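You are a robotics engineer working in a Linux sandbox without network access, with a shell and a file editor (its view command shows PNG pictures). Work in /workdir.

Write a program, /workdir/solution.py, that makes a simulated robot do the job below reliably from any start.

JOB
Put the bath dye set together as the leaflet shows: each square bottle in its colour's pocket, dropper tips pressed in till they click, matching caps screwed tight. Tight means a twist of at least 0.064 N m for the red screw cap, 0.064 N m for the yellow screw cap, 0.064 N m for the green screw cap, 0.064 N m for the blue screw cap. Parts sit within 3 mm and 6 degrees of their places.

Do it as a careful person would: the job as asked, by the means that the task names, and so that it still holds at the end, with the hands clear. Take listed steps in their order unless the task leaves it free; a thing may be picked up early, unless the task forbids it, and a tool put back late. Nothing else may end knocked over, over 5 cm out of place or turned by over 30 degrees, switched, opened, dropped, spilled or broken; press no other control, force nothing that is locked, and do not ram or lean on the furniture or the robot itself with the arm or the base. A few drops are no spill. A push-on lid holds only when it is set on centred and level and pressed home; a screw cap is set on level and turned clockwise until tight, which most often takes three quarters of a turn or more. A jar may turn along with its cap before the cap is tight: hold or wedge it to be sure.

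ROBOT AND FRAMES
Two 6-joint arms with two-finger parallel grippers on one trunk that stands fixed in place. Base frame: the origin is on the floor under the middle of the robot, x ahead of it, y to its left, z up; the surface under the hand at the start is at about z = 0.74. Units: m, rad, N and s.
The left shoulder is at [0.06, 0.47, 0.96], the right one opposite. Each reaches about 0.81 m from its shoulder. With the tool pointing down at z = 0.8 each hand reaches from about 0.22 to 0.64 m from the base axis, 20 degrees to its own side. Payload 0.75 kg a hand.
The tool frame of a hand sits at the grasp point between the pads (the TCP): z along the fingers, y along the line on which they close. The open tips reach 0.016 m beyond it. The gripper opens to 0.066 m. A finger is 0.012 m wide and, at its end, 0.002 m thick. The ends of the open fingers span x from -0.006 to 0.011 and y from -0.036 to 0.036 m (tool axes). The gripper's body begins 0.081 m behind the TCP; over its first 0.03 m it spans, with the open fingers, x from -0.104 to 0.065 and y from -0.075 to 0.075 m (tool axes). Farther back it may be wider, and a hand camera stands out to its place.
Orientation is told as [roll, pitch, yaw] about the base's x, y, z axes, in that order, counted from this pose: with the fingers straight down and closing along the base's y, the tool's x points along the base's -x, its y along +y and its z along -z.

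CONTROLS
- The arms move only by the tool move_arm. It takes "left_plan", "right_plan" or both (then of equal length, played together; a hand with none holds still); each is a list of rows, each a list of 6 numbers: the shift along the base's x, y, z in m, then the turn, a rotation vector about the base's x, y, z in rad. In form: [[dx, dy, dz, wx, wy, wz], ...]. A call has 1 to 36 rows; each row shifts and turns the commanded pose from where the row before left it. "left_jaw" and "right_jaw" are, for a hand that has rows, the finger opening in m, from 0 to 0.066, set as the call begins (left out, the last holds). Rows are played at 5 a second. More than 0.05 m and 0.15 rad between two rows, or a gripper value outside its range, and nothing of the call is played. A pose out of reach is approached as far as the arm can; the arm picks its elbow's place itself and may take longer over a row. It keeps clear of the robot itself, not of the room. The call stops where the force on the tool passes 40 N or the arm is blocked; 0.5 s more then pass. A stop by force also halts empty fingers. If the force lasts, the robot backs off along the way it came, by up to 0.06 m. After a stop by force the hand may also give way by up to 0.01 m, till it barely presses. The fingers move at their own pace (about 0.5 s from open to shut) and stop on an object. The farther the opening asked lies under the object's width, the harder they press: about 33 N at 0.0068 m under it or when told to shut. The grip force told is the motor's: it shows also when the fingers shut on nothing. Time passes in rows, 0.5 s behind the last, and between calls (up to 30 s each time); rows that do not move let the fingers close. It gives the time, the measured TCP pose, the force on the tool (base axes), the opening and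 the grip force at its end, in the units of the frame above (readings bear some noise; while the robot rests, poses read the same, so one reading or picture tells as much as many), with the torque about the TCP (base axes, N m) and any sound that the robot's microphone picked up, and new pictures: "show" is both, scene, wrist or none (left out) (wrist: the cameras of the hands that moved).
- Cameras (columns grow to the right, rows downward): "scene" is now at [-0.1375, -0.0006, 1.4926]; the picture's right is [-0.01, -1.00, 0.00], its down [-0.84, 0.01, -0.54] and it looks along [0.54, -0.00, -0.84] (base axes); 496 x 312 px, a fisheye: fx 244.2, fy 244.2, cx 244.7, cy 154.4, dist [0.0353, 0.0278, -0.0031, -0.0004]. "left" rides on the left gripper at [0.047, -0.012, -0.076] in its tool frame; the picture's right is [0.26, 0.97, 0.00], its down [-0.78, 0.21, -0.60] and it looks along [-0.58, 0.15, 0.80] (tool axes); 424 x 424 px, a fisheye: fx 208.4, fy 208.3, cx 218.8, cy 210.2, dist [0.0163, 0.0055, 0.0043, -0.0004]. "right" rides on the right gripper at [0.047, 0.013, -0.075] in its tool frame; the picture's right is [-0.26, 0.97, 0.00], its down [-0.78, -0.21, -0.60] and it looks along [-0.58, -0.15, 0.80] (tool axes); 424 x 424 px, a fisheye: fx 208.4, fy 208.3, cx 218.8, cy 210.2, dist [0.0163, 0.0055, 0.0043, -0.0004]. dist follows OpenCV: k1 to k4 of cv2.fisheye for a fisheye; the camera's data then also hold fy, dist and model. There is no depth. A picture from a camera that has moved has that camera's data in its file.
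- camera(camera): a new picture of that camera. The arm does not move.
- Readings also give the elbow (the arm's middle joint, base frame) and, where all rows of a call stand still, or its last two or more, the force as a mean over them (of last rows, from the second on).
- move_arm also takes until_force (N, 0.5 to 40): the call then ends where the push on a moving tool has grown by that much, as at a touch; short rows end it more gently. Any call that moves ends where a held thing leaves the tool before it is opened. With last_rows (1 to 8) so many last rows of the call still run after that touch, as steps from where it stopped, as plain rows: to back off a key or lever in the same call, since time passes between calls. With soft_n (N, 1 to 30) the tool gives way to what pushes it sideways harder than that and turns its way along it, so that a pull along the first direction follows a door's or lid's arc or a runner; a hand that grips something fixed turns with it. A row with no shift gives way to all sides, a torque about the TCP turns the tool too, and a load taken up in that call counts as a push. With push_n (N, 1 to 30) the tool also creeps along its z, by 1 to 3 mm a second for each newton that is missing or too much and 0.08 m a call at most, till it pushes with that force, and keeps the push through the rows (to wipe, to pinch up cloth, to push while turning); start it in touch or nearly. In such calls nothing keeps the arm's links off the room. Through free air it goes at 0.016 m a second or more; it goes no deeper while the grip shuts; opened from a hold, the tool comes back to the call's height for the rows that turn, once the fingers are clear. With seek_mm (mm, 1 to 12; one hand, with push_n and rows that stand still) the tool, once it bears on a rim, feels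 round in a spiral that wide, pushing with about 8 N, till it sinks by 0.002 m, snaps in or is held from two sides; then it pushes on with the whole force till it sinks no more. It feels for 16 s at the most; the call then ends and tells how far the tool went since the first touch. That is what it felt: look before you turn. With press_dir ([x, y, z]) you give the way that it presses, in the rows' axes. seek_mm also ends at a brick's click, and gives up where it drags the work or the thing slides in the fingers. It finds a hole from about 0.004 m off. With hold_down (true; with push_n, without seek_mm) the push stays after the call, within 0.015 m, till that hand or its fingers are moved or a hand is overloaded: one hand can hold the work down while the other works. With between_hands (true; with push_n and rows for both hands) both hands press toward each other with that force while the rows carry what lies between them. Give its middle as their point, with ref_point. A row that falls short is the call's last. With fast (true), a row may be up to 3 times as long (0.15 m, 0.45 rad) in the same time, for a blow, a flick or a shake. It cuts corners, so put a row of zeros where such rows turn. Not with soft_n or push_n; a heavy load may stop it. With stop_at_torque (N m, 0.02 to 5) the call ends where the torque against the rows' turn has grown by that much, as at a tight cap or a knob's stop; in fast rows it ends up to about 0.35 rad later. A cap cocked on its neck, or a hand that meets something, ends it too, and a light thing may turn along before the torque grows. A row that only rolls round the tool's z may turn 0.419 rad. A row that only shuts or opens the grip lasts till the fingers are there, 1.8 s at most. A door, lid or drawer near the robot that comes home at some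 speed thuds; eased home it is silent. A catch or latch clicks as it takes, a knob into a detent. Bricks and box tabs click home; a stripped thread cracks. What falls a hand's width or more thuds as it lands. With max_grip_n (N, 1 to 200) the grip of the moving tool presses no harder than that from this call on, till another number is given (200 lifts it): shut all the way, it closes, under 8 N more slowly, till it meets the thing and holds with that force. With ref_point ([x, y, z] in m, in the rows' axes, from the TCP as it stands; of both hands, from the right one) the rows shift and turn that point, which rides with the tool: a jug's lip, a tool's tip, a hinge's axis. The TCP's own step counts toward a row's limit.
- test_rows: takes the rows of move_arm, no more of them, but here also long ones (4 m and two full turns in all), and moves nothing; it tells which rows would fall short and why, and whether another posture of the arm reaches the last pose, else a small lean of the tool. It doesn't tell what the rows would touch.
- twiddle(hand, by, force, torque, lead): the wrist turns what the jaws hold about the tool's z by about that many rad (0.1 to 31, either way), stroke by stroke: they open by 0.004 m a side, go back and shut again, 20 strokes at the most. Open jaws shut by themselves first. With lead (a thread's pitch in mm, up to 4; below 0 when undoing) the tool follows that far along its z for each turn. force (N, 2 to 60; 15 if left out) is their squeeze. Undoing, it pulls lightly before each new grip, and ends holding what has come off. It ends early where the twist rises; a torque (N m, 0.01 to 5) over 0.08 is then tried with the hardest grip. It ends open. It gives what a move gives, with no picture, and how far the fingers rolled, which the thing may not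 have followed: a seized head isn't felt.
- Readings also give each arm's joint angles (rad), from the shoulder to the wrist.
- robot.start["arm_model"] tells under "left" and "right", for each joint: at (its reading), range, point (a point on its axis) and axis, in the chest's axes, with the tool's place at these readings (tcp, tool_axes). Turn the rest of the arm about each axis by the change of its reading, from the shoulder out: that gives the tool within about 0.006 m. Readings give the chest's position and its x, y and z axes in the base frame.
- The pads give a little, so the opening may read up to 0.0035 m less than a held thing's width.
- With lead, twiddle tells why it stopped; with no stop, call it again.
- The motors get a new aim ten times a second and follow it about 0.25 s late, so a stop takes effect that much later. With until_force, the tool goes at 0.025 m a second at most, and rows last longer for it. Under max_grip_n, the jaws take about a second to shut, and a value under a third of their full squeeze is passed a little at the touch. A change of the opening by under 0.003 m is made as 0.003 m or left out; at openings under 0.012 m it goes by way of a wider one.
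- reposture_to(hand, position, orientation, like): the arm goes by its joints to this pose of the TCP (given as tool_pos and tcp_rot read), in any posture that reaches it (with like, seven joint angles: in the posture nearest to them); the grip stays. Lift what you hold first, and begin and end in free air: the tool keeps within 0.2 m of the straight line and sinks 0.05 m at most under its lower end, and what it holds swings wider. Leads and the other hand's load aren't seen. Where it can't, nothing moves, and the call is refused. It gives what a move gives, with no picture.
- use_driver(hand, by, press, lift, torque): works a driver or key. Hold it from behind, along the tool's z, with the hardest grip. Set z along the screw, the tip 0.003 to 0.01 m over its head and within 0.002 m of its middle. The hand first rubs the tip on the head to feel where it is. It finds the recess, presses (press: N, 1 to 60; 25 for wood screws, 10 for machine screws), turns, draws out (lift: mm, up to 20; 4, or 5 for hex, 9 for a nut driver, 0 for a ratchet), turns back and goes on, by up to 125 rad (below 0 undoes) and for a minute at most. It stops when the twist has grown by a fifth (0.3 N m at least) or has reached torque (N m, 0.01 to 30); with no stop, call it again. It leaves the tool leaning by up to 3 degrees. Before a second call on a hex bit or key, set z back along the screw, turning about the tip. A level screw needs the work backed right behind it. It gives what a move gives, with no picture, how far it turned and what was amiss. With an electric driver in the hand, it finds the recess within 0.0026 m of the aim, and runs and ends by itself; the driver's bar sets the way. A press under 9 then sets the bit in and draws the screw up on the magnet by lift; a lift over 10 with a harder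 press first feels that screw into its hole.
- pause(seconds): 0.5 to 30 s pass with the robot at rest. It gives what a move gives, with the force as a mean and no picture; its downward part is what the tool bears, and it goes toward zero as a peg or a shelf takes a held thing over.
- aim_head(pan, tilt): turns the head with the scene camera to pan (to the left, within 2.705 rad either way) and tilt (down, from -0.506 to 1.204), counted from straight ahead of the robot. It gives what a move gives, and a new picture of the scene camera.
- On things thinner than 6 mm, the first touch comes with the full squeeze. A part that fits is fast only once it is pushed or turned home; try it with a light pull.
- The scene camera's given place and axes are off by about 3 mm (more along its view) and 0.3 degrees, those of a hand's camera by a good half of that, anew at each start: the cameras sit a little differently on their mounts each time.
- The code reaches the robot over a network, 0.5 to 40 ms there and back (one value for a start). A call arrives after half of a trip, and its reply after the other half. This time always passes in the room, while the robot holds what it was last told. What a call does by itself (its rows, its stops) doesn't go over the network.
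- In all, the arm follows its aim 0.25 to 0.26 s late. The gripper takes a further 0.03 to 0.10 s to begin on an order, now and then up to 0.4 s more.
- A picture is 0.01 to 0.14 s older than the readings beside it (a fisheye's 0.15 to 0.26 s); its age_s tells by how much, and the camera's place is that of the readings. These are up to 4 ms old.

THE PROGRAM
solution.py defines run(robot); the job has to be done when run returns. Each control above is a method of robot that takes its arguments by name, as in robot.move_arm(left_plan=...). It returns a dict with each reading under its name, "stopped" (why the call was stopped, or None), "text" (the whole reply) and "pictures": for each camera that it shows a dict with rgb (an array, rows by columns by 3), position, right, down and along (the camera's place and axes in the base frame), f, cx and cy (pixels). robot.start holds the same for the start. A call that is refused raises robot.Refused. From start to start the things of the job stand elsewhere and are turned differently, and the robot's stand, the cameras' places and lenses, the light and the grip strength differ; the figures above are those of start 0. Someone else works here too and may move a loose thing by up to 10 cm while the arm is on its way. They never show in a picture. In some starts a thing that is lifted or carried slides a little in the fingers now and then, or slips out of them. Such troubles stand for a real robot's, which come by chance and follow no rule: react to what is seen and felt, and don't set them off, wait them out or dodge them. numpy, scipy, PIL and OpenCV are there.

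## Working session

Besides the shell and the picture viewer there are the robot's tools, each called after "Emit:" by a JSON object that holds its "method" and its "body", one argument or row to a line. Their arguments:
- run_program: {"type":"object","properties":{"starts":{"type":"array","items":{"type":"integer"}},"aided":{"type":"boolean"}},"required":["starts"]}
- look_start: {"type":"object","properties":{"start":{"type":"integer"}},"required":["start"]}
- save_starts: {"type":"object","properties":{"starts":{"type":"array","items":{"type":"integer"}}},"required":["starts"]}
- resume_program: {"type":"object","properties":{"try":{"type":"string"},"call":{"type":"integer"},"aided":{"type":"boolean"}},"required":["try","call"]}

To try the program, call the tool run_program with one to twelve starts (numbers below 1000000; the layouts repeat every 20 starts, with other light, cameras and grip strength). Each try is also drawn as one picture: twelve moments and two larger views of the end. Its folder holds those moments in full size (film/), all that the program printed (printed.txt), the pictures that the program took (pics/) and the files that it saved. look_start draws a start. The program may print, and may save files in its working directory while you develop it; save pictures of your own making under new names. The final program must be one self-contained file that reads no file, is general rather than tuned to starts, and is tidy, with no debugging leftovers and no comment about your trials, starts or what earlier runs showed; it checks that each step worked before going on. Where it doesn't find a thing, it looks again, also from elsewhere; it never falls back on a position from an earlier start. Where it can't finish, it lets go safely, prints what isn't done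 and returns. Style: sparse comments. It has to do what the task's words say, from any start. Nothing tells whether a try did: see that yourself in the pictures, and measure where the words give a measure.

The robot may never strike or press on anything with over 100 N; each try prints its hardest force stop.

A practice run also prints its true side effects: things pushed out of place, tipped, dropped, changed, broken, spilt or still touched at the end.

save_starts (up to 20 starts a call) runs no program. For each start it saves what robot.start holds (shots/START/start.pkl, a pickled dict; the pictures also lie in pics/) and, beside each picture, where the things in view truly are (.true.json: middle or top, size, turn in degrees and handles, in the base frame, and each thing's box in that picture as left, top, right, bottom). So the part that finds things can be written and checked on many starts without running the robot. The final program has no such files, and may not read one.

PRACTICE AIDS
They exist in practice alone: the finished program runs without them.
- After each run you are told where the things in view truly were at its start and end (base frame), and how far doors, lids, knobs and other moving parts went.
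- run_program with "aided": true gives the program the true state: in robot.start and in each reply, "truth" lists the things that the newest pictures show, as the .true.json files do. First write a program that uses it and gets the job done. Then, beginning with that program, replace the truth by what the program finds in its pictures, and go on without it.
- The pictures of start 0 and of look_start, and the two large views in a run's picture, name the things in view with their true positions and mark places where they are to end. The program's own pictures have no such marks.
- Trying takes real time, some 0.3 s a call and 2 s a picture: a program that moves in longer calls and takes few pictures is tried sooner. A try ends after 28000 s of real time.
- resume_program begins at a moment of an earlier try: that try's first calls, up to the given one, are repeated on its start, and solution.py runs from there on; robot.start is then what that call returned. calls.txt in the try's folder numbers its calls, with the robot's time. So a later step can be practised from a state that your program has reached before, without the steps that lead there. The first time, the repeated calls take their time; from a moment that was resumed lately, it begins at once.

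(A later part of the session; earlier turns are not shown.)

```bash
cd /workdir && cat runs/045_start303/log.txt 2>/dev/null | cut -c1-200 | head -150
```

```text
[5 6.2]    match 0.77 [392.  26. 774.] yaw -90.0
[5 6.2]    v0 fit find_stand 484/534 at [393.21  25.41 774.31] moved [ 1.21 -0.59  0.31] [-0.05  0.09  2.22]
[5 6.2]    v0 fit find_leaflet 111/122 at [418.26 170.82 740.  ] moved [0.26 0.82 0.  ] [ 0.01  0.   -0.51]
[5 6.2]       travel left [423.39  36.04 924.  ] yaw 19.4 [ 0.  0. -1.] q [ 0.42 -0.58  2.37  0.    1.37  0.42] to [0.87 0.86 0.67 0.   1.62 1.21]
[8 14.4]    v1 fit fit_mount 111/112 at [-0.79  1.39  0.87] moved [-0.79  1.39  0.87] [ 0.02 -0.01 -0.06]
[8 14.4]    match 0.65 [398.72  29.24 774.  ] yaw -81.8
[8 14.4]    v1 fit calibrate 519/529 at [400.37  28.2  771.35] moved [ 1.65 -1.04 -2.65] [ 1.2   0.3  -0.85]
[8 14.4] left offsets [ 0.17 -0.23  0.15  0.87 -0.62 -4.75] stand [396.2   21.37 774.07] yaw -87.7 misfit 1.4
[8 14.4]       travel left [423.67  37.78 894.07] yaw 30.9 [ 0.  0. -1.] q [0.88 0.87 0.65 0.   1.63 1.21] to [ 0.87  0.86  0.77 -0.01  1.52  1.49]
[12 17.9]    v2 fit fit_mount 111/112 at [-0.02 -0.01  0.03] moved [-0.02 -0.01  0.03] [-0.01 -0.   -0.03]
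[12 17.9]    v2 fit calibrate 463/486 at [396.03  21.46 773.94] moved [-0.17  0.09 -0.13] [ 0.17  0.44 -0.03]
[12 17.9] left offsets [ 0.19 -0.16 -0.01  0.86 -0.64 -4.61] stand [396.54  20.6  774.15] yaw -87.6 misfit 1.3
[12 17.9]       travel left [414.52  10.66 896.63] yaw -38.0 [ 0.06 -0.08 -1.  ] q [ 0.87  0.86  0.77 -0.01  1.53  1.5 ] to [ 0.91  0.83  0.82 -0.01  1.4   0.33]
[16 23.1]    v3 fit fit_mount 111/112 at [ 0.   -0.    0.01] moved [ 0.   -0.    0.01] [-0.01 -0.   -0.02]
[16 23.1]    v3 fit calibrate 482/492 at [396.18  20.43 774.71] moved [-0.36 -0.17  0.56] [ 0.06  0.64 -0.  ]
[16 23.1] left offsets [ 0.1  -0.16  0.01  0.84 -0.72 -5.04] stand [397.4   21.14 774.21] yaw -87.9 misfit 1.5
[16 23.1]       travel left [429.38  22.38 869.21] yaw 2.2 [ 0.  0. -1.] q [ 0.91  0.83  0.82 -0.01  1.41  0.33] to [ 0.88  0.97  0.65 -0.01  1.54  1.01]
[20 27.9]    v4 fit fit_mount 111/112 at [ 0.01 -0.02  0.04] moved [ 0.01 -0.02  0.04] [-0.01  0.   -0.01]
[20 27.9]    v4 fit calibrate 519/534 at [397.    21.14 774.42] moved [-0.41  0.01  0.2 ] [0.1  0.21 0.  ]
[20 27.9] left offsets [ 0.07 -0.2   0.11  0.88 -0.75 -5.05] stand [397.18  21.28 774.31] yaw -87.9 misfit 1.5
[20 27.9]       travel left [220. 400. 980.] yaw -0.0 [ 0.  0. -1.] q [ 0.88  0.97  0.65 -0.01  1.54  1.01] to [ 0.41 -0.59  2.37 -0.02  1.38  0.5 ]
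[22 32.7]    match 0.77 [392.  26. 774.] yaw -90.0
[22 32.7]    v5 fit find_stand 483/534 at [393.23  25.38 774.3 ] moved [ 1.23 -0.62  0.3 ] [-0.03  0.1   2.24]
[22 32.7]       travel right [418.25   2.04 924.31] yaw -14.9 [ 0.06  0.08 -1.  ] q [ 0.42 -0.58  2.37 -0.    1.37  0.42] to [0.92 0.91 0.57 0.01 1.56 1.18]
[25 41.5]    v6 fit fit_mount 106/112 at [-1.15 -1.03  1.57] moved [-1.15 -1.03  1.57] [ 0.07 -0.   -0.07]
[25 41.5]    match 0.66 [395.52  25.7  774.  ] yaw -84.8
[25 41.5]    v6 fit calibrate 499/525 at [396.18  26.91 772.25] moved [ 0.66  1.2  -1.75] [0.39 0.52 1.07]
[25 41.5] right offsets [ 0.   -0.11  0.11 -0.78  0.39  3.71] stand [398.39  25.26 774.05] yaw -87.5 misfit 1.1
[25 41.5]       travel right [420.29   1.12 893.89] yaw -26.4 [ 0.06  0.08 -1.  ] q [0.92 0.93 0.55 0.01 1.57 1.18] to [0.92 0.91 0.68 0.02 1.45 1.31]
[28 44.2]    v7 fit fit_mount 112/112 at [-0.03 -0.04  0.13] moved [-0.03 -0.04  0.13] [ 0.05 -0.01 -0.03]
[28 44.2]    v7 fit calibrate 454/474 at [397.96  25.09 774.23] moved [-0.44 -0.17  0.18] [-0.11  0.28  0.05]
[28 44.2] right offsets [-0.07  0.05 -0.17 -0.69  0.57  3.56] stand [398.41  25.17 774.17] yaw -87.5 misfit 1.0
[28 44.2]       travel right [408.26  26.53 897.96] yaw 42.6 [ 0.11  0.16 -0.98] q [0.92 0.92 0.67 0.02 1.45 1.31] to [0.96 0.87 0.76 0.02 1.31 0.16]
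[32 49.4]    v8 fit fit_mount 112/112 at [ 0.06 -0.04 -0.12] moved [ 0.06 -0.04 -0.12] [ 0.04  0.01 -0.03]
[32 49.4]    v8 fit calibrate 478/497 at [399.15  25.46 774.68] moved [0.74 0.29 0.52] [-0.07 -0.37  0.16]
[32 49.4] right offsets [ 0.02 -0.11  0.16 -0.63  0.5   4.15] stand [397.19  25.67 774.15] yaw -87.9 misfit 1.2
[32 49.4]       travel right [422.75   9.53 869.73] yaw -14.9 [ 0.06  0.08 -1.  ] q [0.96 0.86 0.76 0.01 1.31 0.15] to [0.92 0.98 0.63 0.02 1.43 1.11]
[36 54.4]    v9 fit fit_mount 112/112 at [ 0.   -0.02 -0.01] moved [ 0.   -0.02 -0.01] [ 0.03  0.01 -0.01]
[36 54.4]    v9 fit calibrate 456/477 at [397.03  25.72 774.25] moved [-0.16  0.04  0.09] [-0.02  0.46 -0.04]
[36 54.4] right offsets [ 0.01 -0.1   0.12 -0.66  0.51  4.07] stand [397.39  25.69 774.22] yaw -87.9 misfit 1.2
[36 54.4]       travel right [ 220. -400.  980.] yaw -0.0 [ 0.  0. -1.] q [0.92 0.98 0.64 0.02 1.42 1.11] to [ 0.41 -0.59  2.37  0.01  1.35  0.34]
[38 59.3]    match 0.77 [395.  23. 774.] yaw -90.0
[38 59.3]    v10 fit find_stand 482/534 at [395.77  22.69 774.31] moved [ 0.77 -0.31  0.31] [-0.04  0.09  2.2 ]
[38 59.3] SNAP red bottle
[38 59.3] == slide [396.82  24.64 774.  ] yaw -87.8 [[396.82  10.91 774.  ]
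 [380.97  10.91 774.  ]]
[38 59.3]       travel left [407.72  25.06 836.  ] yaw 2.2 [ 0.  0. -1.] q [ 0.41 -0.62  2.36 -0.02  1.38  0.49] to [ 0.91  0.9   0.89 -0.01  1.37  1.03]
[42 69.0]    v11 fit sight_stand 13/431 at [390.81  14.84 774.08] moved [-6.02 -9.8   0.08] [ 0.01 -0.    0.19]
[42 69.0]       travel left [220. 400. 980.] yaw -0.0 [ 0.  0. -1.] q [ 0.91  0.91  0.88 -0.02  1.37  1.04] to [ 0.41 -0.59  2.37 -0.02  1.38  0.5 ]
[44 73.6]    match 0.76 [308.03  32.38 774.  ] yaw -108.0
[44 73.6]    v12 fit find_stand 475/534 at [308.78  31.76 774.1 ] moved [ 0.75 -0.61  0.1 ] [ 0.29  0.16 -1.71]
Trying again: the stand is not where it was.
[44 73.6] SNAP red bottle
[44 73.6]       travel left [355.21 335.41 948.  ] yaw -0.0 [ 0.  0. -1.] q [ 0.41 -0.62  2.38 -0.01  1.36  0.5 ] to [ 0.43 -0.04  2.   -0.02  1.19  0.52]
[47 79.9]       scan bottle red 0.18 0.0 [(0.8, [308.0, 294.0]), (0.35, [408.0, 208.0])]
[47 79.9]       scan bottle yellow 0.18 0.0 [(0.81, [306.0, 425.0])]
[47 79.9]       scan bottle green 0.18 0.0 [(0.76, [308.0, 228.0])]
[47 79.9]       scan bottle blue 0.18 0.0 [(0.81, [306.0, 360.0])]
[47 79.9]    noted [('red bottle', [308.0, 294.0], 0.0), ('yellow bottle', [306.0, 425.0], 0.0), ('green bottle', [308.0, 228.0], 0.0), ('blue bottle', [306.0, 360.0], 0.0)]
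[47 79.9] == pick left red bottle [307.9  294.13 744.  ] yaw -0.0 grip [307.9  290.73 802.5 ] z [ 0.  0. -1.] x [-0.  1.  0.] q [ 0.63  0.22  2.27 -0.02  0.67 -0.86] righting 
[48 89.4]    open left p [356.52 334.75 945.78] F [-3.2, -0.2, -0.3] Mz -0.02 gap 52.0 g 0.0
[48 89.4]       travel left [307.9  247.13 869.  ] yaw -90.0 [ 0.  0. -1.] q [ 0.43 -0.03  2.   -0.02  1.19  0.51] to [ 0.73  0.12  2.1  -0.02  0.93 -0.75]
[52 94.8]       scan bottle red 0.018 0.0 [(0.8, [306.0, 292.0])]
[52 94.8]    v14 fit fit_part 237/303 at [306.44 291.93 744.55] moved [0.88 0.14 0.55] [0.06 0.42 2.59]
[52 94.8]       scan bottle red 0.02 1.57 [(0.38, [342.0, 296.0]), (0.34, [311.0, 270.0]), (0.31, [306.0, 324.0])]
[52 94.8]       in tool [ 45.41  -2.78 122.92] red stock bottle [0.305, 0.295, 0.782] y-86 t0
[54 98.0]    settled left p [306.15 289.44 843.24] err [-0.45  0.9  -1.31] [ 0.19 -0.25  0.1 ] F [0.6, -0.5, 2.1] Mz 0.01 gap 52.0 g 0.0
[56 99.0]       scan bottle red 0.005 0.0 [(0.79, [306.0, 292.0])]
[56 99.0]    v15 fit fit_part 194/261 at [306.02 291.78 744.46] moved [-0.42 -0.16 -0.09] [-0.03 -0.17  0.25]
[56 99.0]       in tool [ 1.92 -0.17 98.59] 
[57 101.0]       start foot err [0.02 0.11 7.94] sag [-3.26 13.46  5.    1.88  2.97 -4.45] play [ 2.63 16.17  7.1   2.37  4.02  2.25]
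[58 101.7]       step foot err [ 0.34 -0.4   6.65] [-0.13  0.4   0.21] F [-0.7, 1.1, 2.2] q-aim [-2.99 -2.    5.34  0.4   3.25  1.55]
[59 102.4]       step foot err [ 0.56 -0.59  4.65] [-0.12  0.34  0.1 ] F [-1.0, 0.8, 2.4] q-aim [-2.37 -5.69  6.01  3.52  4.55  0.46]
[60 103.2]       step foot err [-0.08  0.06  0.34] [ 0.13  0.71 -0.06] F [-1.0, 0.7, 1.9] q-aim [-3.08 -1.2   5.66  5.88  4.59 -5.24]
[60 103.2]    lowered left 0.3 left p [306.24 288.42 803.3 ] err [0.04 0.04 0.34] [ 0.13  0.71 -0.06] F [-1.0, 0.7, 1.9] Mz 0.03 gap 52.0 g 0.1
[61 104.9]    shut left p [306.33 288.42 802.7 ] F [1.5, -0.4, 5.1] Mz 0.0 gap 33.0 g 32.8
[62 106.4] == place left red bottle [306.02 291.78 744.46] yaw -87.2
[62 106.4]       travel left [350.22 115.71 858.84] yaw -19.7 [ 0.  0. -1.] q [ 0.63  0.15  2.24 -0.01  0.77 -0.81] to [ 0.88  0.49  1.57 -0.01  1.1   0.63]
[66 112.4]    v16 fit sight_load 121/185 at [345.33 117.03 798.1 ] moved [-0.13 -0.2   0.95] [ 0.1  -0.07  0.  ]
[66 112.4]    v16 fit sight_load 120/184 at [345.29 116.88 798.34] moved [-0.17 -0.35  1.19] [ 0.08 -0.16  0.  ]
[66 112.4]       held [ 3.25 -0.23 57.89] [-0.12 -0.03 -0.  ] | red stock bottle [0.346, 0.121, 0.835] y-19 t1
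[66 112.4]    v16 fit sight_stand 372/374 at [308.43  28.71 774.24] moved [-0.35 -3.05  0.24] [ 0.2  -0.18 -0.53]
[66 112.4]       off centre [0. 0.]
[68 114.8]    settled left p [350.86 112.48 842.41] err [0.22 0.15 0.85] [-0.06 -0.03  0.15] F [1.5, -1.4, 1.4] Mz -0.04 gap 33.0 g 32.7
[70 115.9]    v17 fit sight_load 109/185 at [347.46 113.45 784.51] moved [-0.11 -0.11  0.39] [ 0.01 -0.13 -0.01]
[70 115.9]    v17 fit sight_load 113/185 at [347.47 113.44 784.49] moved [-0.1  -0.11  0.37] [ 0.02 -0.13 -0.01]
[70 115.9]       held [ 3.31 -0.36 57.5 ] [-0.18 -0.15  0.01] | red stock bottle [0.348, 0.118, 0.821] y-19 t1
[70 115.9]    v17 fit sight_stand 343/349 at [308.28  28.53 774.02] moved [-0.15 -0.18 -0.23] [0.11 0.24 0.01]
[70 115.9]       off centre [0. 0.]
[70 115.9]    settled left p [350.66 112.58 842.01] err [-0.33  0.42  2.1 ] [-0.12 -0.29  0.13] F [0.6, -1.6, 1.7] Mz -0.04 gap 33.0 g 32.2
[70 115.9]       start foot err [-0.    0.09 39.08] sag [ 0.26 16.46 13.96 -2.04 -3.47 -0.6 ] play [ 2.64 16.05  7.43  2.26  4.02  1.99]
[71 117.0]       step foot err [-0.33  0.52 37.47] [ 0.01 -0.26  0.13] F [-2.6, 2.8, 0.0] q-aim [ 0.81  0.84 15.53 -4.14  0.16  4.97]
[72 117.8]       step foot err [ 0.27 -0.21 35.18] [-0.13 -0.35  0.08] F [-2.0, 0.2, 1.1] q-aim [ 0.59 -1.18 16.37 -2.72 -0.71  2.53]
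[73 118.5]       step foot err [ 0.68 -0.71 32.18] [-0.13 -0.35  0.09] F [-1.2, 1.9, 0.0] q-aim [ 0.61 -0.78 15.58 -3.24 -2.34  3.1 ]
[74 119.2]       step foot err [-0.41 -0.61 27.99] [ 0.07 -0.05  0.09] F [-2.8, 4.1, -0.2] q-aim [ 1.29  2.18 14.92 -1.17 -2.13  2.69]
[75 120.0]       step foot err [-0.66 -0.17 26.8 ] [0.12 0.11 0.09] F [-2.3, 2.2, 1.4] q-aim [ 0.16 -1.9  15.25  5.36  4.09 -3.14]
[76 120.7]       step foot err [-0.76 -0.72 23.02] [0.18 0.33 0.15] F [-1.9, 2.3, 0.8] q-aim [-0.2   1.65 11.97  5.67  2.91 -1.12]
[77 121.4]       step foot err [-1.08 -0.38 21.02] [0.31 0.35 0.03] F [-1.4, 1.4, 0.7] q-aim [ 0.51 -1.13 13.15  3.64  2.21 -0.95]
[78 122.2]       step foot err [-0.96 -0.53 17.92] [0.37 0.34 0.09] F [-1.4, 1.5, 1.0] q-aim [ 0.95 -1.09 13.51  4.17  0.66 -2.61]
[79 122.9]       step foot err [-0.84 -0.73 14.32] [0.37 0.34 0.1 ] F [-1.2, 0.9, 1.7] q-aim [ 1.05 -0.43 14.68  5.05 -2.02 -3.31]
[80 123.6]       step foot err [-0.81 -0.79 11.23] [0.51 0.41 0.1 ] F [-2.1, 2.5, 0.8] q-aim [ 1.36  0.97 12.55  4.72  2.55 -2.98]
[81 124.3]       step foot err [-1.1  -0.69  8.83] [ 0.6   0.51 -0.01] F [-1.6, 2.4, 0.6] q-aim [ 1.58 -0.18 12.32  5.69  2.41 -5.61]
[82 125.0]       step foot err [-1.09 -0.66  6.74] [ 0.63  0.61 -0.01] F [-2.8, 2.3, 3.3] q-aim [ 0.91 -1.62 11.45  7.46  3.79 -7.46]
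[83 125.8]       step foot err [-0.08 -1.4   6.72] [ 0.48  0.3  -0.01] F [-2.4, 2.1, 8.3] q-aim [ 1.7  -8.61 12.4   2.91  0.61 -3.41]
[84 126.5]       step foot err [-0.08 -1.5   6.62] [ 0.48  0.3  -0.01] F [-5.4, 5.5, 10.5] q-aim [  1.83 -14.71  12.05   4.6    1.71  -4.99]
[84 126.5]    lowered left 6.6 left p [351.17 110.37 809.51] err [ 0.22 -1.99  6.59] [ 0.48  0.3  -0.01] F [-5.4, 5.5, 10.5] Mz -0.07 gap 33.0 g 33.2
[86 128.8]    open left p [351.17 110.36 809.61] F [0.3, -1.4, -0.2] Mz 0.0 gap 47.1 g 0.1
[87 130.3] SNAP yellow bottle
[87 130.3] == pick left yellow bottle [306.48 425.17 744.  ] yaw 80.0 grip [305.89 421.82 802.5 ] z [ 0.  0. -1.] x [0.17 0.98 0.  ] q [ 0.19  0.09  2.47 -0.02  0.59 -1.46] righting 
[88 130.3]       travel left [298.32 378.88 869.  ] yaw -100.0 [ 0.  0. -1.] q [ 0.89  0.53  1.53 -0.01  1.11  0.62] to [ 0.36 -0.1   2.39 -0.02  0.87 -1.29]
[92 136.6]       scan bottle yellow 0.018 0.0 [(0.85, [306.0, 424.0])]
[92 136.6]    v18 fit fit_part 231/307 at [305.89 425.14 743.94] moved [-0.6   0.77 -0.06] [ 0.3   0.1  -4.31]
[92 136.6]       scan bottle yellow 0.02 1.57 [(0.41, [343.0, 429.0]), (0.41, [302.0, 443.0]), (0.31, [287.0, 404.0])]
[92 136.6]    v18 fit fit_part 61/124 at [342.87 429.39 762.59] moved [0.33 0.34 1.59] [0.01 0.02 0.03]
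[92 136.6]    v18 fit fit_part 42/123 at [302.63 443.64 762.52] moved [1.11 0.22 1.52] [-0.12  0.   -0.58]
[92 136.6]       in tool [ 46.26  -0.32 125.25] yellow stock bottle [0.303, 0.427, 0.782] y-94 t0
[93 138.7]    settled left p [306.03 421.96 842.67] err [ 0.4   0.2  -1.27] [ 0.04  0.21 -0.06] F [0.8, -0.5, 2.9] Mz 0.02 gap 52.0 g 0.1
[95 139.7]       scan bottle yellow 0.005 0.0 [(0.77, [305.0, 425.0])]
[95 139.7]    v19 fit fit_part 195/261 at [305.24 425.17 744.34] moved [-0.65  0.02  0.4 ] [-0.09 -0.02 -0.08]
[95 139.7]       in tool [ 2.62 -0.34 97.74] 
[96 141.9]       start foot err [0.28 0.18 8.9 ] sag [-3.2  10.59  6.63 -2.07  2.95 -4.3 ] play [ 2.65 16.54  7.43  2.26  4.15  1.96]
[97 142.6]       step foot err [-0.67  0.19  7.29] [0.01 0.31 0.1 ] F [-2.2, 0.4, 1.9] q-aim [-3.44 -4.58  6.74 -4.28  8.36 -0.9 ]
[98 143.3]       step foot err [ 0.79 -0.2   5.02] [-0.15  0.07  0.22] F [-0.9, -0.5, 2.4] q-aim [-4.69 -7.2   6.32 -0.04  6.1  -2.32]
[99 144.1]       step foot err [-0.05 -0.18  2.11] [-0.14  0.36  0.22] F [-0.5, 0.9, 1.0] q-aim [-4.86 -8.37  7.52  0.7   5.39 -0.23]
[100 144.8]       step foot err [ 0.46 -0.86  0.51] [-0.08  0.3  -0.18] F [0.6, 0.4, 2.7] q-aim [ -1.47 -10.     6.86  -0.58   6.87  -1.35]
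[100 144.8]    lowered left 0.5 left p [305.49 420.93 803.35] err [ 0.51 -0.85  0.51] [-0.08  0.3  -0.18] F [0.6, 0.4, 2.7] Mz 0.05 gap 52.0 g 0.1
[101 146.3]    shut left p [305.7  421.03 802.75] F [-4.6, 1.2, 7.0] Mz 0.0 gap 33.0 g 32.8
[102 147.9] == place left yellow bottle [305.24 425.17 744.34] yaw -94.4
[102 147.9]       travel left [324.63  50.53 859.13] yaw -110.2 [-0.    0.01 -1.  ] q [ 0.19  0.01  2.44 -0.01  0.71 -1.37] to [ 1.01  0.61  1.35 -0.02  1.2  -0.83]
[106 154.2]    v20 fit sight_load 99/181 at [325.99  55.59 797.8 ] moved [0.   0.09 1.29] [ 0.14 -0.1   0.02]
[106 154.2]    v20 fit sight_load 113/180 at [325.73  55.29 797.66] moved [-0.25 -0.2   1.15] [ 0.17 -0.14  0.  ]
[106 154.2]       held [ 4.04 -0.17 57.86] [-0.07  0.2  -0.01] | yellow stock bottle [0.326, 0.059, 0.834] y-110 t1
[106 154.2]    v20 fit sight_stand 244/258 at [308.67  28.24 774.2 ] moved [ 0.39 -0.3   0.18] [-0.2  -0.02 -0.15]
[106 154.2]       off centre [0. 0.]
[108 156.5]    settled left p [324.8   50.7  840.32] err [-0.63 -0.18 -0.77] [ 0.04  0.03 -0.24] F [0.3, -2.1, 1.3] Mz 0.01 gap 33.0 g 33.2
[110 157.5]    v21 fit sight_load 107/181 at [325.75  54.71 781.98] moved [-0.   -0.02 -0.08] [ 0.04 -0.05  0.  ]
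[110 157.5]    v21 fit sight_load 107/180 at [325.76  54.73 782.  ] moved [ 0.01  0.   -0.06] [ 0.04 -0.04  0.01]
[110 157.5]       held [ 4.02 -0.17 57.94] [-0.1   0.25 -0.01] | yellow stock bottle [0.327, 0.058, 0.819] y-110 t0
[110 157.5]    v21 fit sight_stand 244/253 at [308.3   28.07 774.29] moved [-0.37 -0.16  0.1 ] [-0.12 -0.08  0.04]
[110 157.5]       off centre [0. 0.]
[110 157.5]    settled left p [324.7   50.9  839.92] err [-0.3  -0.03 -0.33] [ 0.2   0.07 -0.27] F [1.3, -0.8, 1.1] Mz 0.03 gap 33.0 g 32.9
[110 157.5]       start foot err [-0.39  0.19 36.68] sag [-0.83 20.38  8.2  -0.07  2.21  2.4 ] play [ 2.65 16.26  7.3   2.26  4.02  1.96]
[111 158.6]       step foot err [ 0.16 -0.29 35.78] [ 0.13  0.03 -0.27] F [-0.9, 2.1, 1.2] q-aim [-1.28  4.49  7.13  3.28  6.35 -5.19]
[112 159.3]       step foot err [ 0.33 -0.72 33.39] [ 0.2   0.06 -0.38] F [-0.9, 1.3, 1.1] q-aim [-1.04  4.66  4.56  0.21  6.95 -5.97]
[113 160.1]       step foot err [ 1.14 -0.26 31.79] [ 0.27 -0.13 -0.38] F [0.3, -0.1, -0.2] q-aim [-1.09  0.43  7.13 -2.27  2.22 -4.79]
[114 160.8]       step foot err [-0.13  1.05 26.89] [ 0.67  0.23 -0.2 ] F [-1.0, 2.1, 0.6] q-aim [-1.19  4.05  7.6  -3.99  6.61 -2.39]
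[115 161.5]       step foot err [-0.14  0.75 24.9 ] [ 0.67  0.23 -0.08] F [-2.0, 1.7, 0.6] q-aim [-0.89  2.03  7.67 -4.18 10.33  0.16]
[116 162.2]       step foot err [ 0.07  0.35 21.7 ] [ 0.67  0.23 -0.08] F [-0.9, 1.5, 0.0] q-aim [-0.8   2.53  7.5  -3.58  7.07  0.07]
[117 162.9]       step foot err [-0.01 -0.45 19.7 ] [0.58 0.32 0.04] F [-0.3, -0.8, 2.1] q-aim [-0.93  1.22  6.15 -0.97  7.79  0.79]
[118 163.7]       step foot err [ 0.48  0.27 16.11] [ 0.8   0.25 -0.24] F [-1.2, 0.8, 0.9] q-aim [-0.9   2.05  6.85 -0.23  4.4  -0.09]
```

```bash
cd /workdir && grep -n "Trying\|SNAP\|==\|complete\|not done" runs/045_start303/log.txt | cut -c1-190 | head -90
```

```text
44:[38 59.3] SNAP red bottle
45:[38 59.3] == slide [396.82  24.64 774.  ] yaw -87.8 [[396.82  10.91 774.  ]
52:Trying again: the stand is not where it was.
53:[44 73.6] SNAP red bottle
60:[47 79.9] == pick left red bottle [307.9  294.13 744.  ] yaw -0.0 grip [307.9  290.73 802.5 ] z [ 0.  0. -1.] x [-0.  1.  0.] q [ 0.63  0.22  2.27 -0.02  0.67 -0.86] righting 
77:[62 106.4] == place left red bottle [306.02 291.78 744.46] yaw -87.2
108:[87 130.3] SNAP yellow bottle
109:[87 130.3] == pick left yellow bottle [306.48 425.17 744.  ] yaw 80.0 grip [305.89 421.82 802.5 ] z [ 0.  0. -1.] x [0.17 0.98 0.  ] q [ 0.19  0.09  2.47 -0.02  0.59 -1.46] righting 
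128:[102 147.9] == place left yellow bottle [305.24 425.17 744.34] yaw -94.4
158:[126 171.1] SNAP green bottle
159:[126 171.1] == pick left green bottle [307.5  228.26 744.  ] yaw -0.0 grip [310.9  228.26 802.5 ] z [ 0.  0. -1.] x [-1.  0.  0.] q [ 0.77  0.32  2.1  -0.01  0.74  0.85] righting 
174:[138 189.3] == place left green bottle [306.75 225.44 744.58] yaw 3.9
203:[161 211.2] SNAP blue bottle
204:[161 211.2] == pick left blue bottle [306.2  359.71 744.  ] yaw -0.0 grip [309.6  359.71 802.5 ] z [ 0.  0. -1.] x [-1.  0.  0.] q [ 0.42  0.15  2.39 -0.01  0.62  0.5 ] righting 
219:[174 228.0] == place left blue bottle [305.94 358.27 744.26] yaw -2.1
251:[201 253.1] SNAP dropper tip of the red bottle
260:[205 260.6] == pick right dropper tip of the red bottle [ 424.2  -376.68  752.5 ] yaw -0.0 grip [ 420.8  -376.68  773.8 ] z [ 0.  0. -1.] x [ 1. -0.  0.] q [ 0.25  0.44  2.01  0.01  0.68
277:[220 281.9] == put_down right dropper tip of the red bottle [ 422.55 -373.9   758.24] yaw -180.0
292:[237 303.3] SNAP dropper tip of the red bottle
294:[241 307.9] == pick left dropper tip of the red bottle [257.58  74.61 748.5 ] yaw -22.9 grip [254.38  75.75 769.8 ] z [ 0.  0. -1.] x [ 0.94 -0.33  0.  ] q [ 1.11  0.61  1.71 -0.02  0.84
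308:Trying again: the dropper tip of the red bottle is not as it was.
310:[254 340.0] SNAP dropper tip of the red bottle
332:[270 389.2] == pick left dropper tip of the red bottle [260.63  73.75 752.5 ] yaw -0.0 grip [257.42  74.89 773.8 ] z [ 0.  0. -1.] x [ 0.94 -0.33  0.  ] q [ 1.11  0.6   1.7  -0.02  0.85 
346:Trying again: the dropper tip of the red bottle is not as it was.
348:[283 419.6] SNAP dropper tip of the red bottle
425:[320 605.7] == pick right dropper tip of the red bottle [ 417.07 -263.38  752.5 ] yaw -0.0 grip [ 413.7 -262.9  773.8] z [ 0.  0. -1.] x [ 0.99 -0.14  0.  ] q [ 0.53  0.53  1.85  0.01  0
443:[335 631.5] == slide [308.56  31.9  774.  ] yaw -109.6 [[308.56  29.94 774.  ]
457:[356 667.8] SNAP dropper tip of the red bottle
458:[356 667.8] == put_down right dropper tip of the red bottle [ 413.64 -261.74  758.18] yaw 171.9
474:[374 687.3] SNAP dropper tip of the red bottle
476:[378 691.5] == pick left dropper tip of the red bottle [253.68  -9.97 748.5 ] yaw -22.9 grip [256.82 -11.29 769.8 ] z [ 0.  0. -1.] x [-0.92  0.39  0.  ] q [ 1.18  0.83  1.27 -0.01  1.06
493:[396 708.9] == place left dropper tip of the red bottle [254.94 -15.38 751.58] yaw -22.9
524:[417 732.8] SNAP dropper tip of the yellow bottle
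526:[418 738.9] == pick right dropper tip of the yellow bottle [ 420.25 -319.94  752.5 ] yaw -0.0 grip [ 416.85 -319.94  773.8 ] z [ 0.  0. -1.] x [ 1. -0.  0.] q [ 0.4   0.48  1.95  0.01  0
541:[431 756.5] == put_down right dropper tip of the yellow bottle [ 417.72 -318.    758.17] yaw -180.0
557:[447 773.4] SNAP dropper tip of the yellow bottle
559:[451 782.8] == pick left dropper tip of the yellow bottle [260.37  28.02 748.5 ] yaw 180.0 grip [256.97  28.02 769.8 ] z [ 0.  0. -1.] x [ 1. -0.  0.] q [ 1.15  0.72  1.49 -0.02  0.95 -1
574:[466 803.6] == place left dropper tip of the yellow bottle [260.68  22.19 751.24] yaw 180.0
606:[488 823.2] SNAP dropper tip of the green bottle
608:[490 834.2] == pick right dropper tip of the green bottle [ 409.47 -206.16  752.5 ] yaw -0.0 grip [ 406.07 -206.16  773.8 ] z [ 0.  0. -1.] x [ 1. -0.  0.] q [ 0.65  0.59  1.73  0.01  0.
623:[503 851.4] == place right dropper tip of the green bottle [ 409.92 -205.68  758.53] yaw -180.0
653:[523 870.6] SNAP dropper tip of the blue bottle
654:[524 870.6] == pick right dropper tip of the blue bottle [260.48  72.07 752.5 ] yaw -0.0 grip [263.88  72.07 773.8 ] z [ 0.  0. -1.] x [-1.  0.  0.] q [1.21 1.06 0.79 0.01 1.29 1.14] rig
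670:[539 889.5] == place right dropper tip of the blue bottle [258.17  75.71 752.58] yaw 0.0
700:[559 907.9] SNAP red cap
701:[559 907.9] == pick right red cap [ 352.2  -265.32  744.  ] yaw -0.0 grip [ 351.46 -264.65  771.  ] z [ 0.  0. -1.] x [ 0.74 -0.68  0.  ] q [ 0.61  0.42  2.08  0.01  0.64 -1.86] righting
717:[572 926.2] == put_down right red cap [ 350.93 -264.44  744.41] yaw 137.5
733:[588 945.6] SNAP red cap
735:[590 950.2] == pick left red cap [262.2   43.13 740.  ] yaw -22.9 grip [263.2   43.13 767.  ] z [ 0.  0. -1.] x [-1.  0.  0.] q [ 1.13  0.7   1.55 -0.01  0.92  1.21] righting 
752:[603 965.6] == place left red cap [263.66  38.34 741.28] yaw 0.0
778:[619 980.0] == screw
822:[670 1066.7] SNAP yellow cap
824:[671 1070.1] == pick right yellow cap [ 361.6  -386.89  744.  ] yaw -0.0 grip [ 360.6  -386.89  771.  ] z [ 0.  0. -1.] x [ 1. -0.  0.] q [ 0.27  0.33  2.25  0.01  0.55 -2.94] righting 
838:[684 1088.0] == put_down right yellow cap [ 359.51 -385.15  744.71] yaw 180.0
853:[701 1109.0] SNAP yellow cap
855:[703 1113.5] == pick left yellow cap [262.84  39.8  740.  ] yaw -22.9 grip [263.84  39.8  767.  ] z [ 0.  0. -1.] x [-1.  0.  0.] q [ 1.13  0.71  1.53 -0.01  0.92  1.22] righting 
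870:[717 1128.5] == place left yellow cap [264.37  34.09 741.9 ] yaw -0.0
896:[733 1143.0] == screw
939:[784 1229.0] SNAP green cap
941:[785 1232.6] == pick right green cap [ 347.44 -206.02  744.  ] yaw -0.0 grip [ 346.44 -206.02  771.  ] z [ 0.  0. -1.] x [ 1. -0.  0.] q [ 0.74  0.49  1.94  0.01  0.7  -2.47] righting 
957:[799 1254.8] == place right green cap [ 346.65 -204.11  744.7 ] yaw 180.0
1016:[834 1284.1] == screw
1063:[892 1379.3] SNAP blue cap
1064:[892 1379.3] == pick right blue cap [ 356.13 -326.01  744.  ] yaw -0.0 grip [ 355.13 -326.01  771.  ] z [ 0.  0. -1.] x [ 1. -0.  0.] q [ 0.45  0.36  2.19  0.01  0.58 -2.76] righting 
1079:[905 1395.4] == place right blue cap [ 355.35 -324.56  744.62] yaw 180.0
1106:[922 1411.2] == screw
1150:The set is complete.
```

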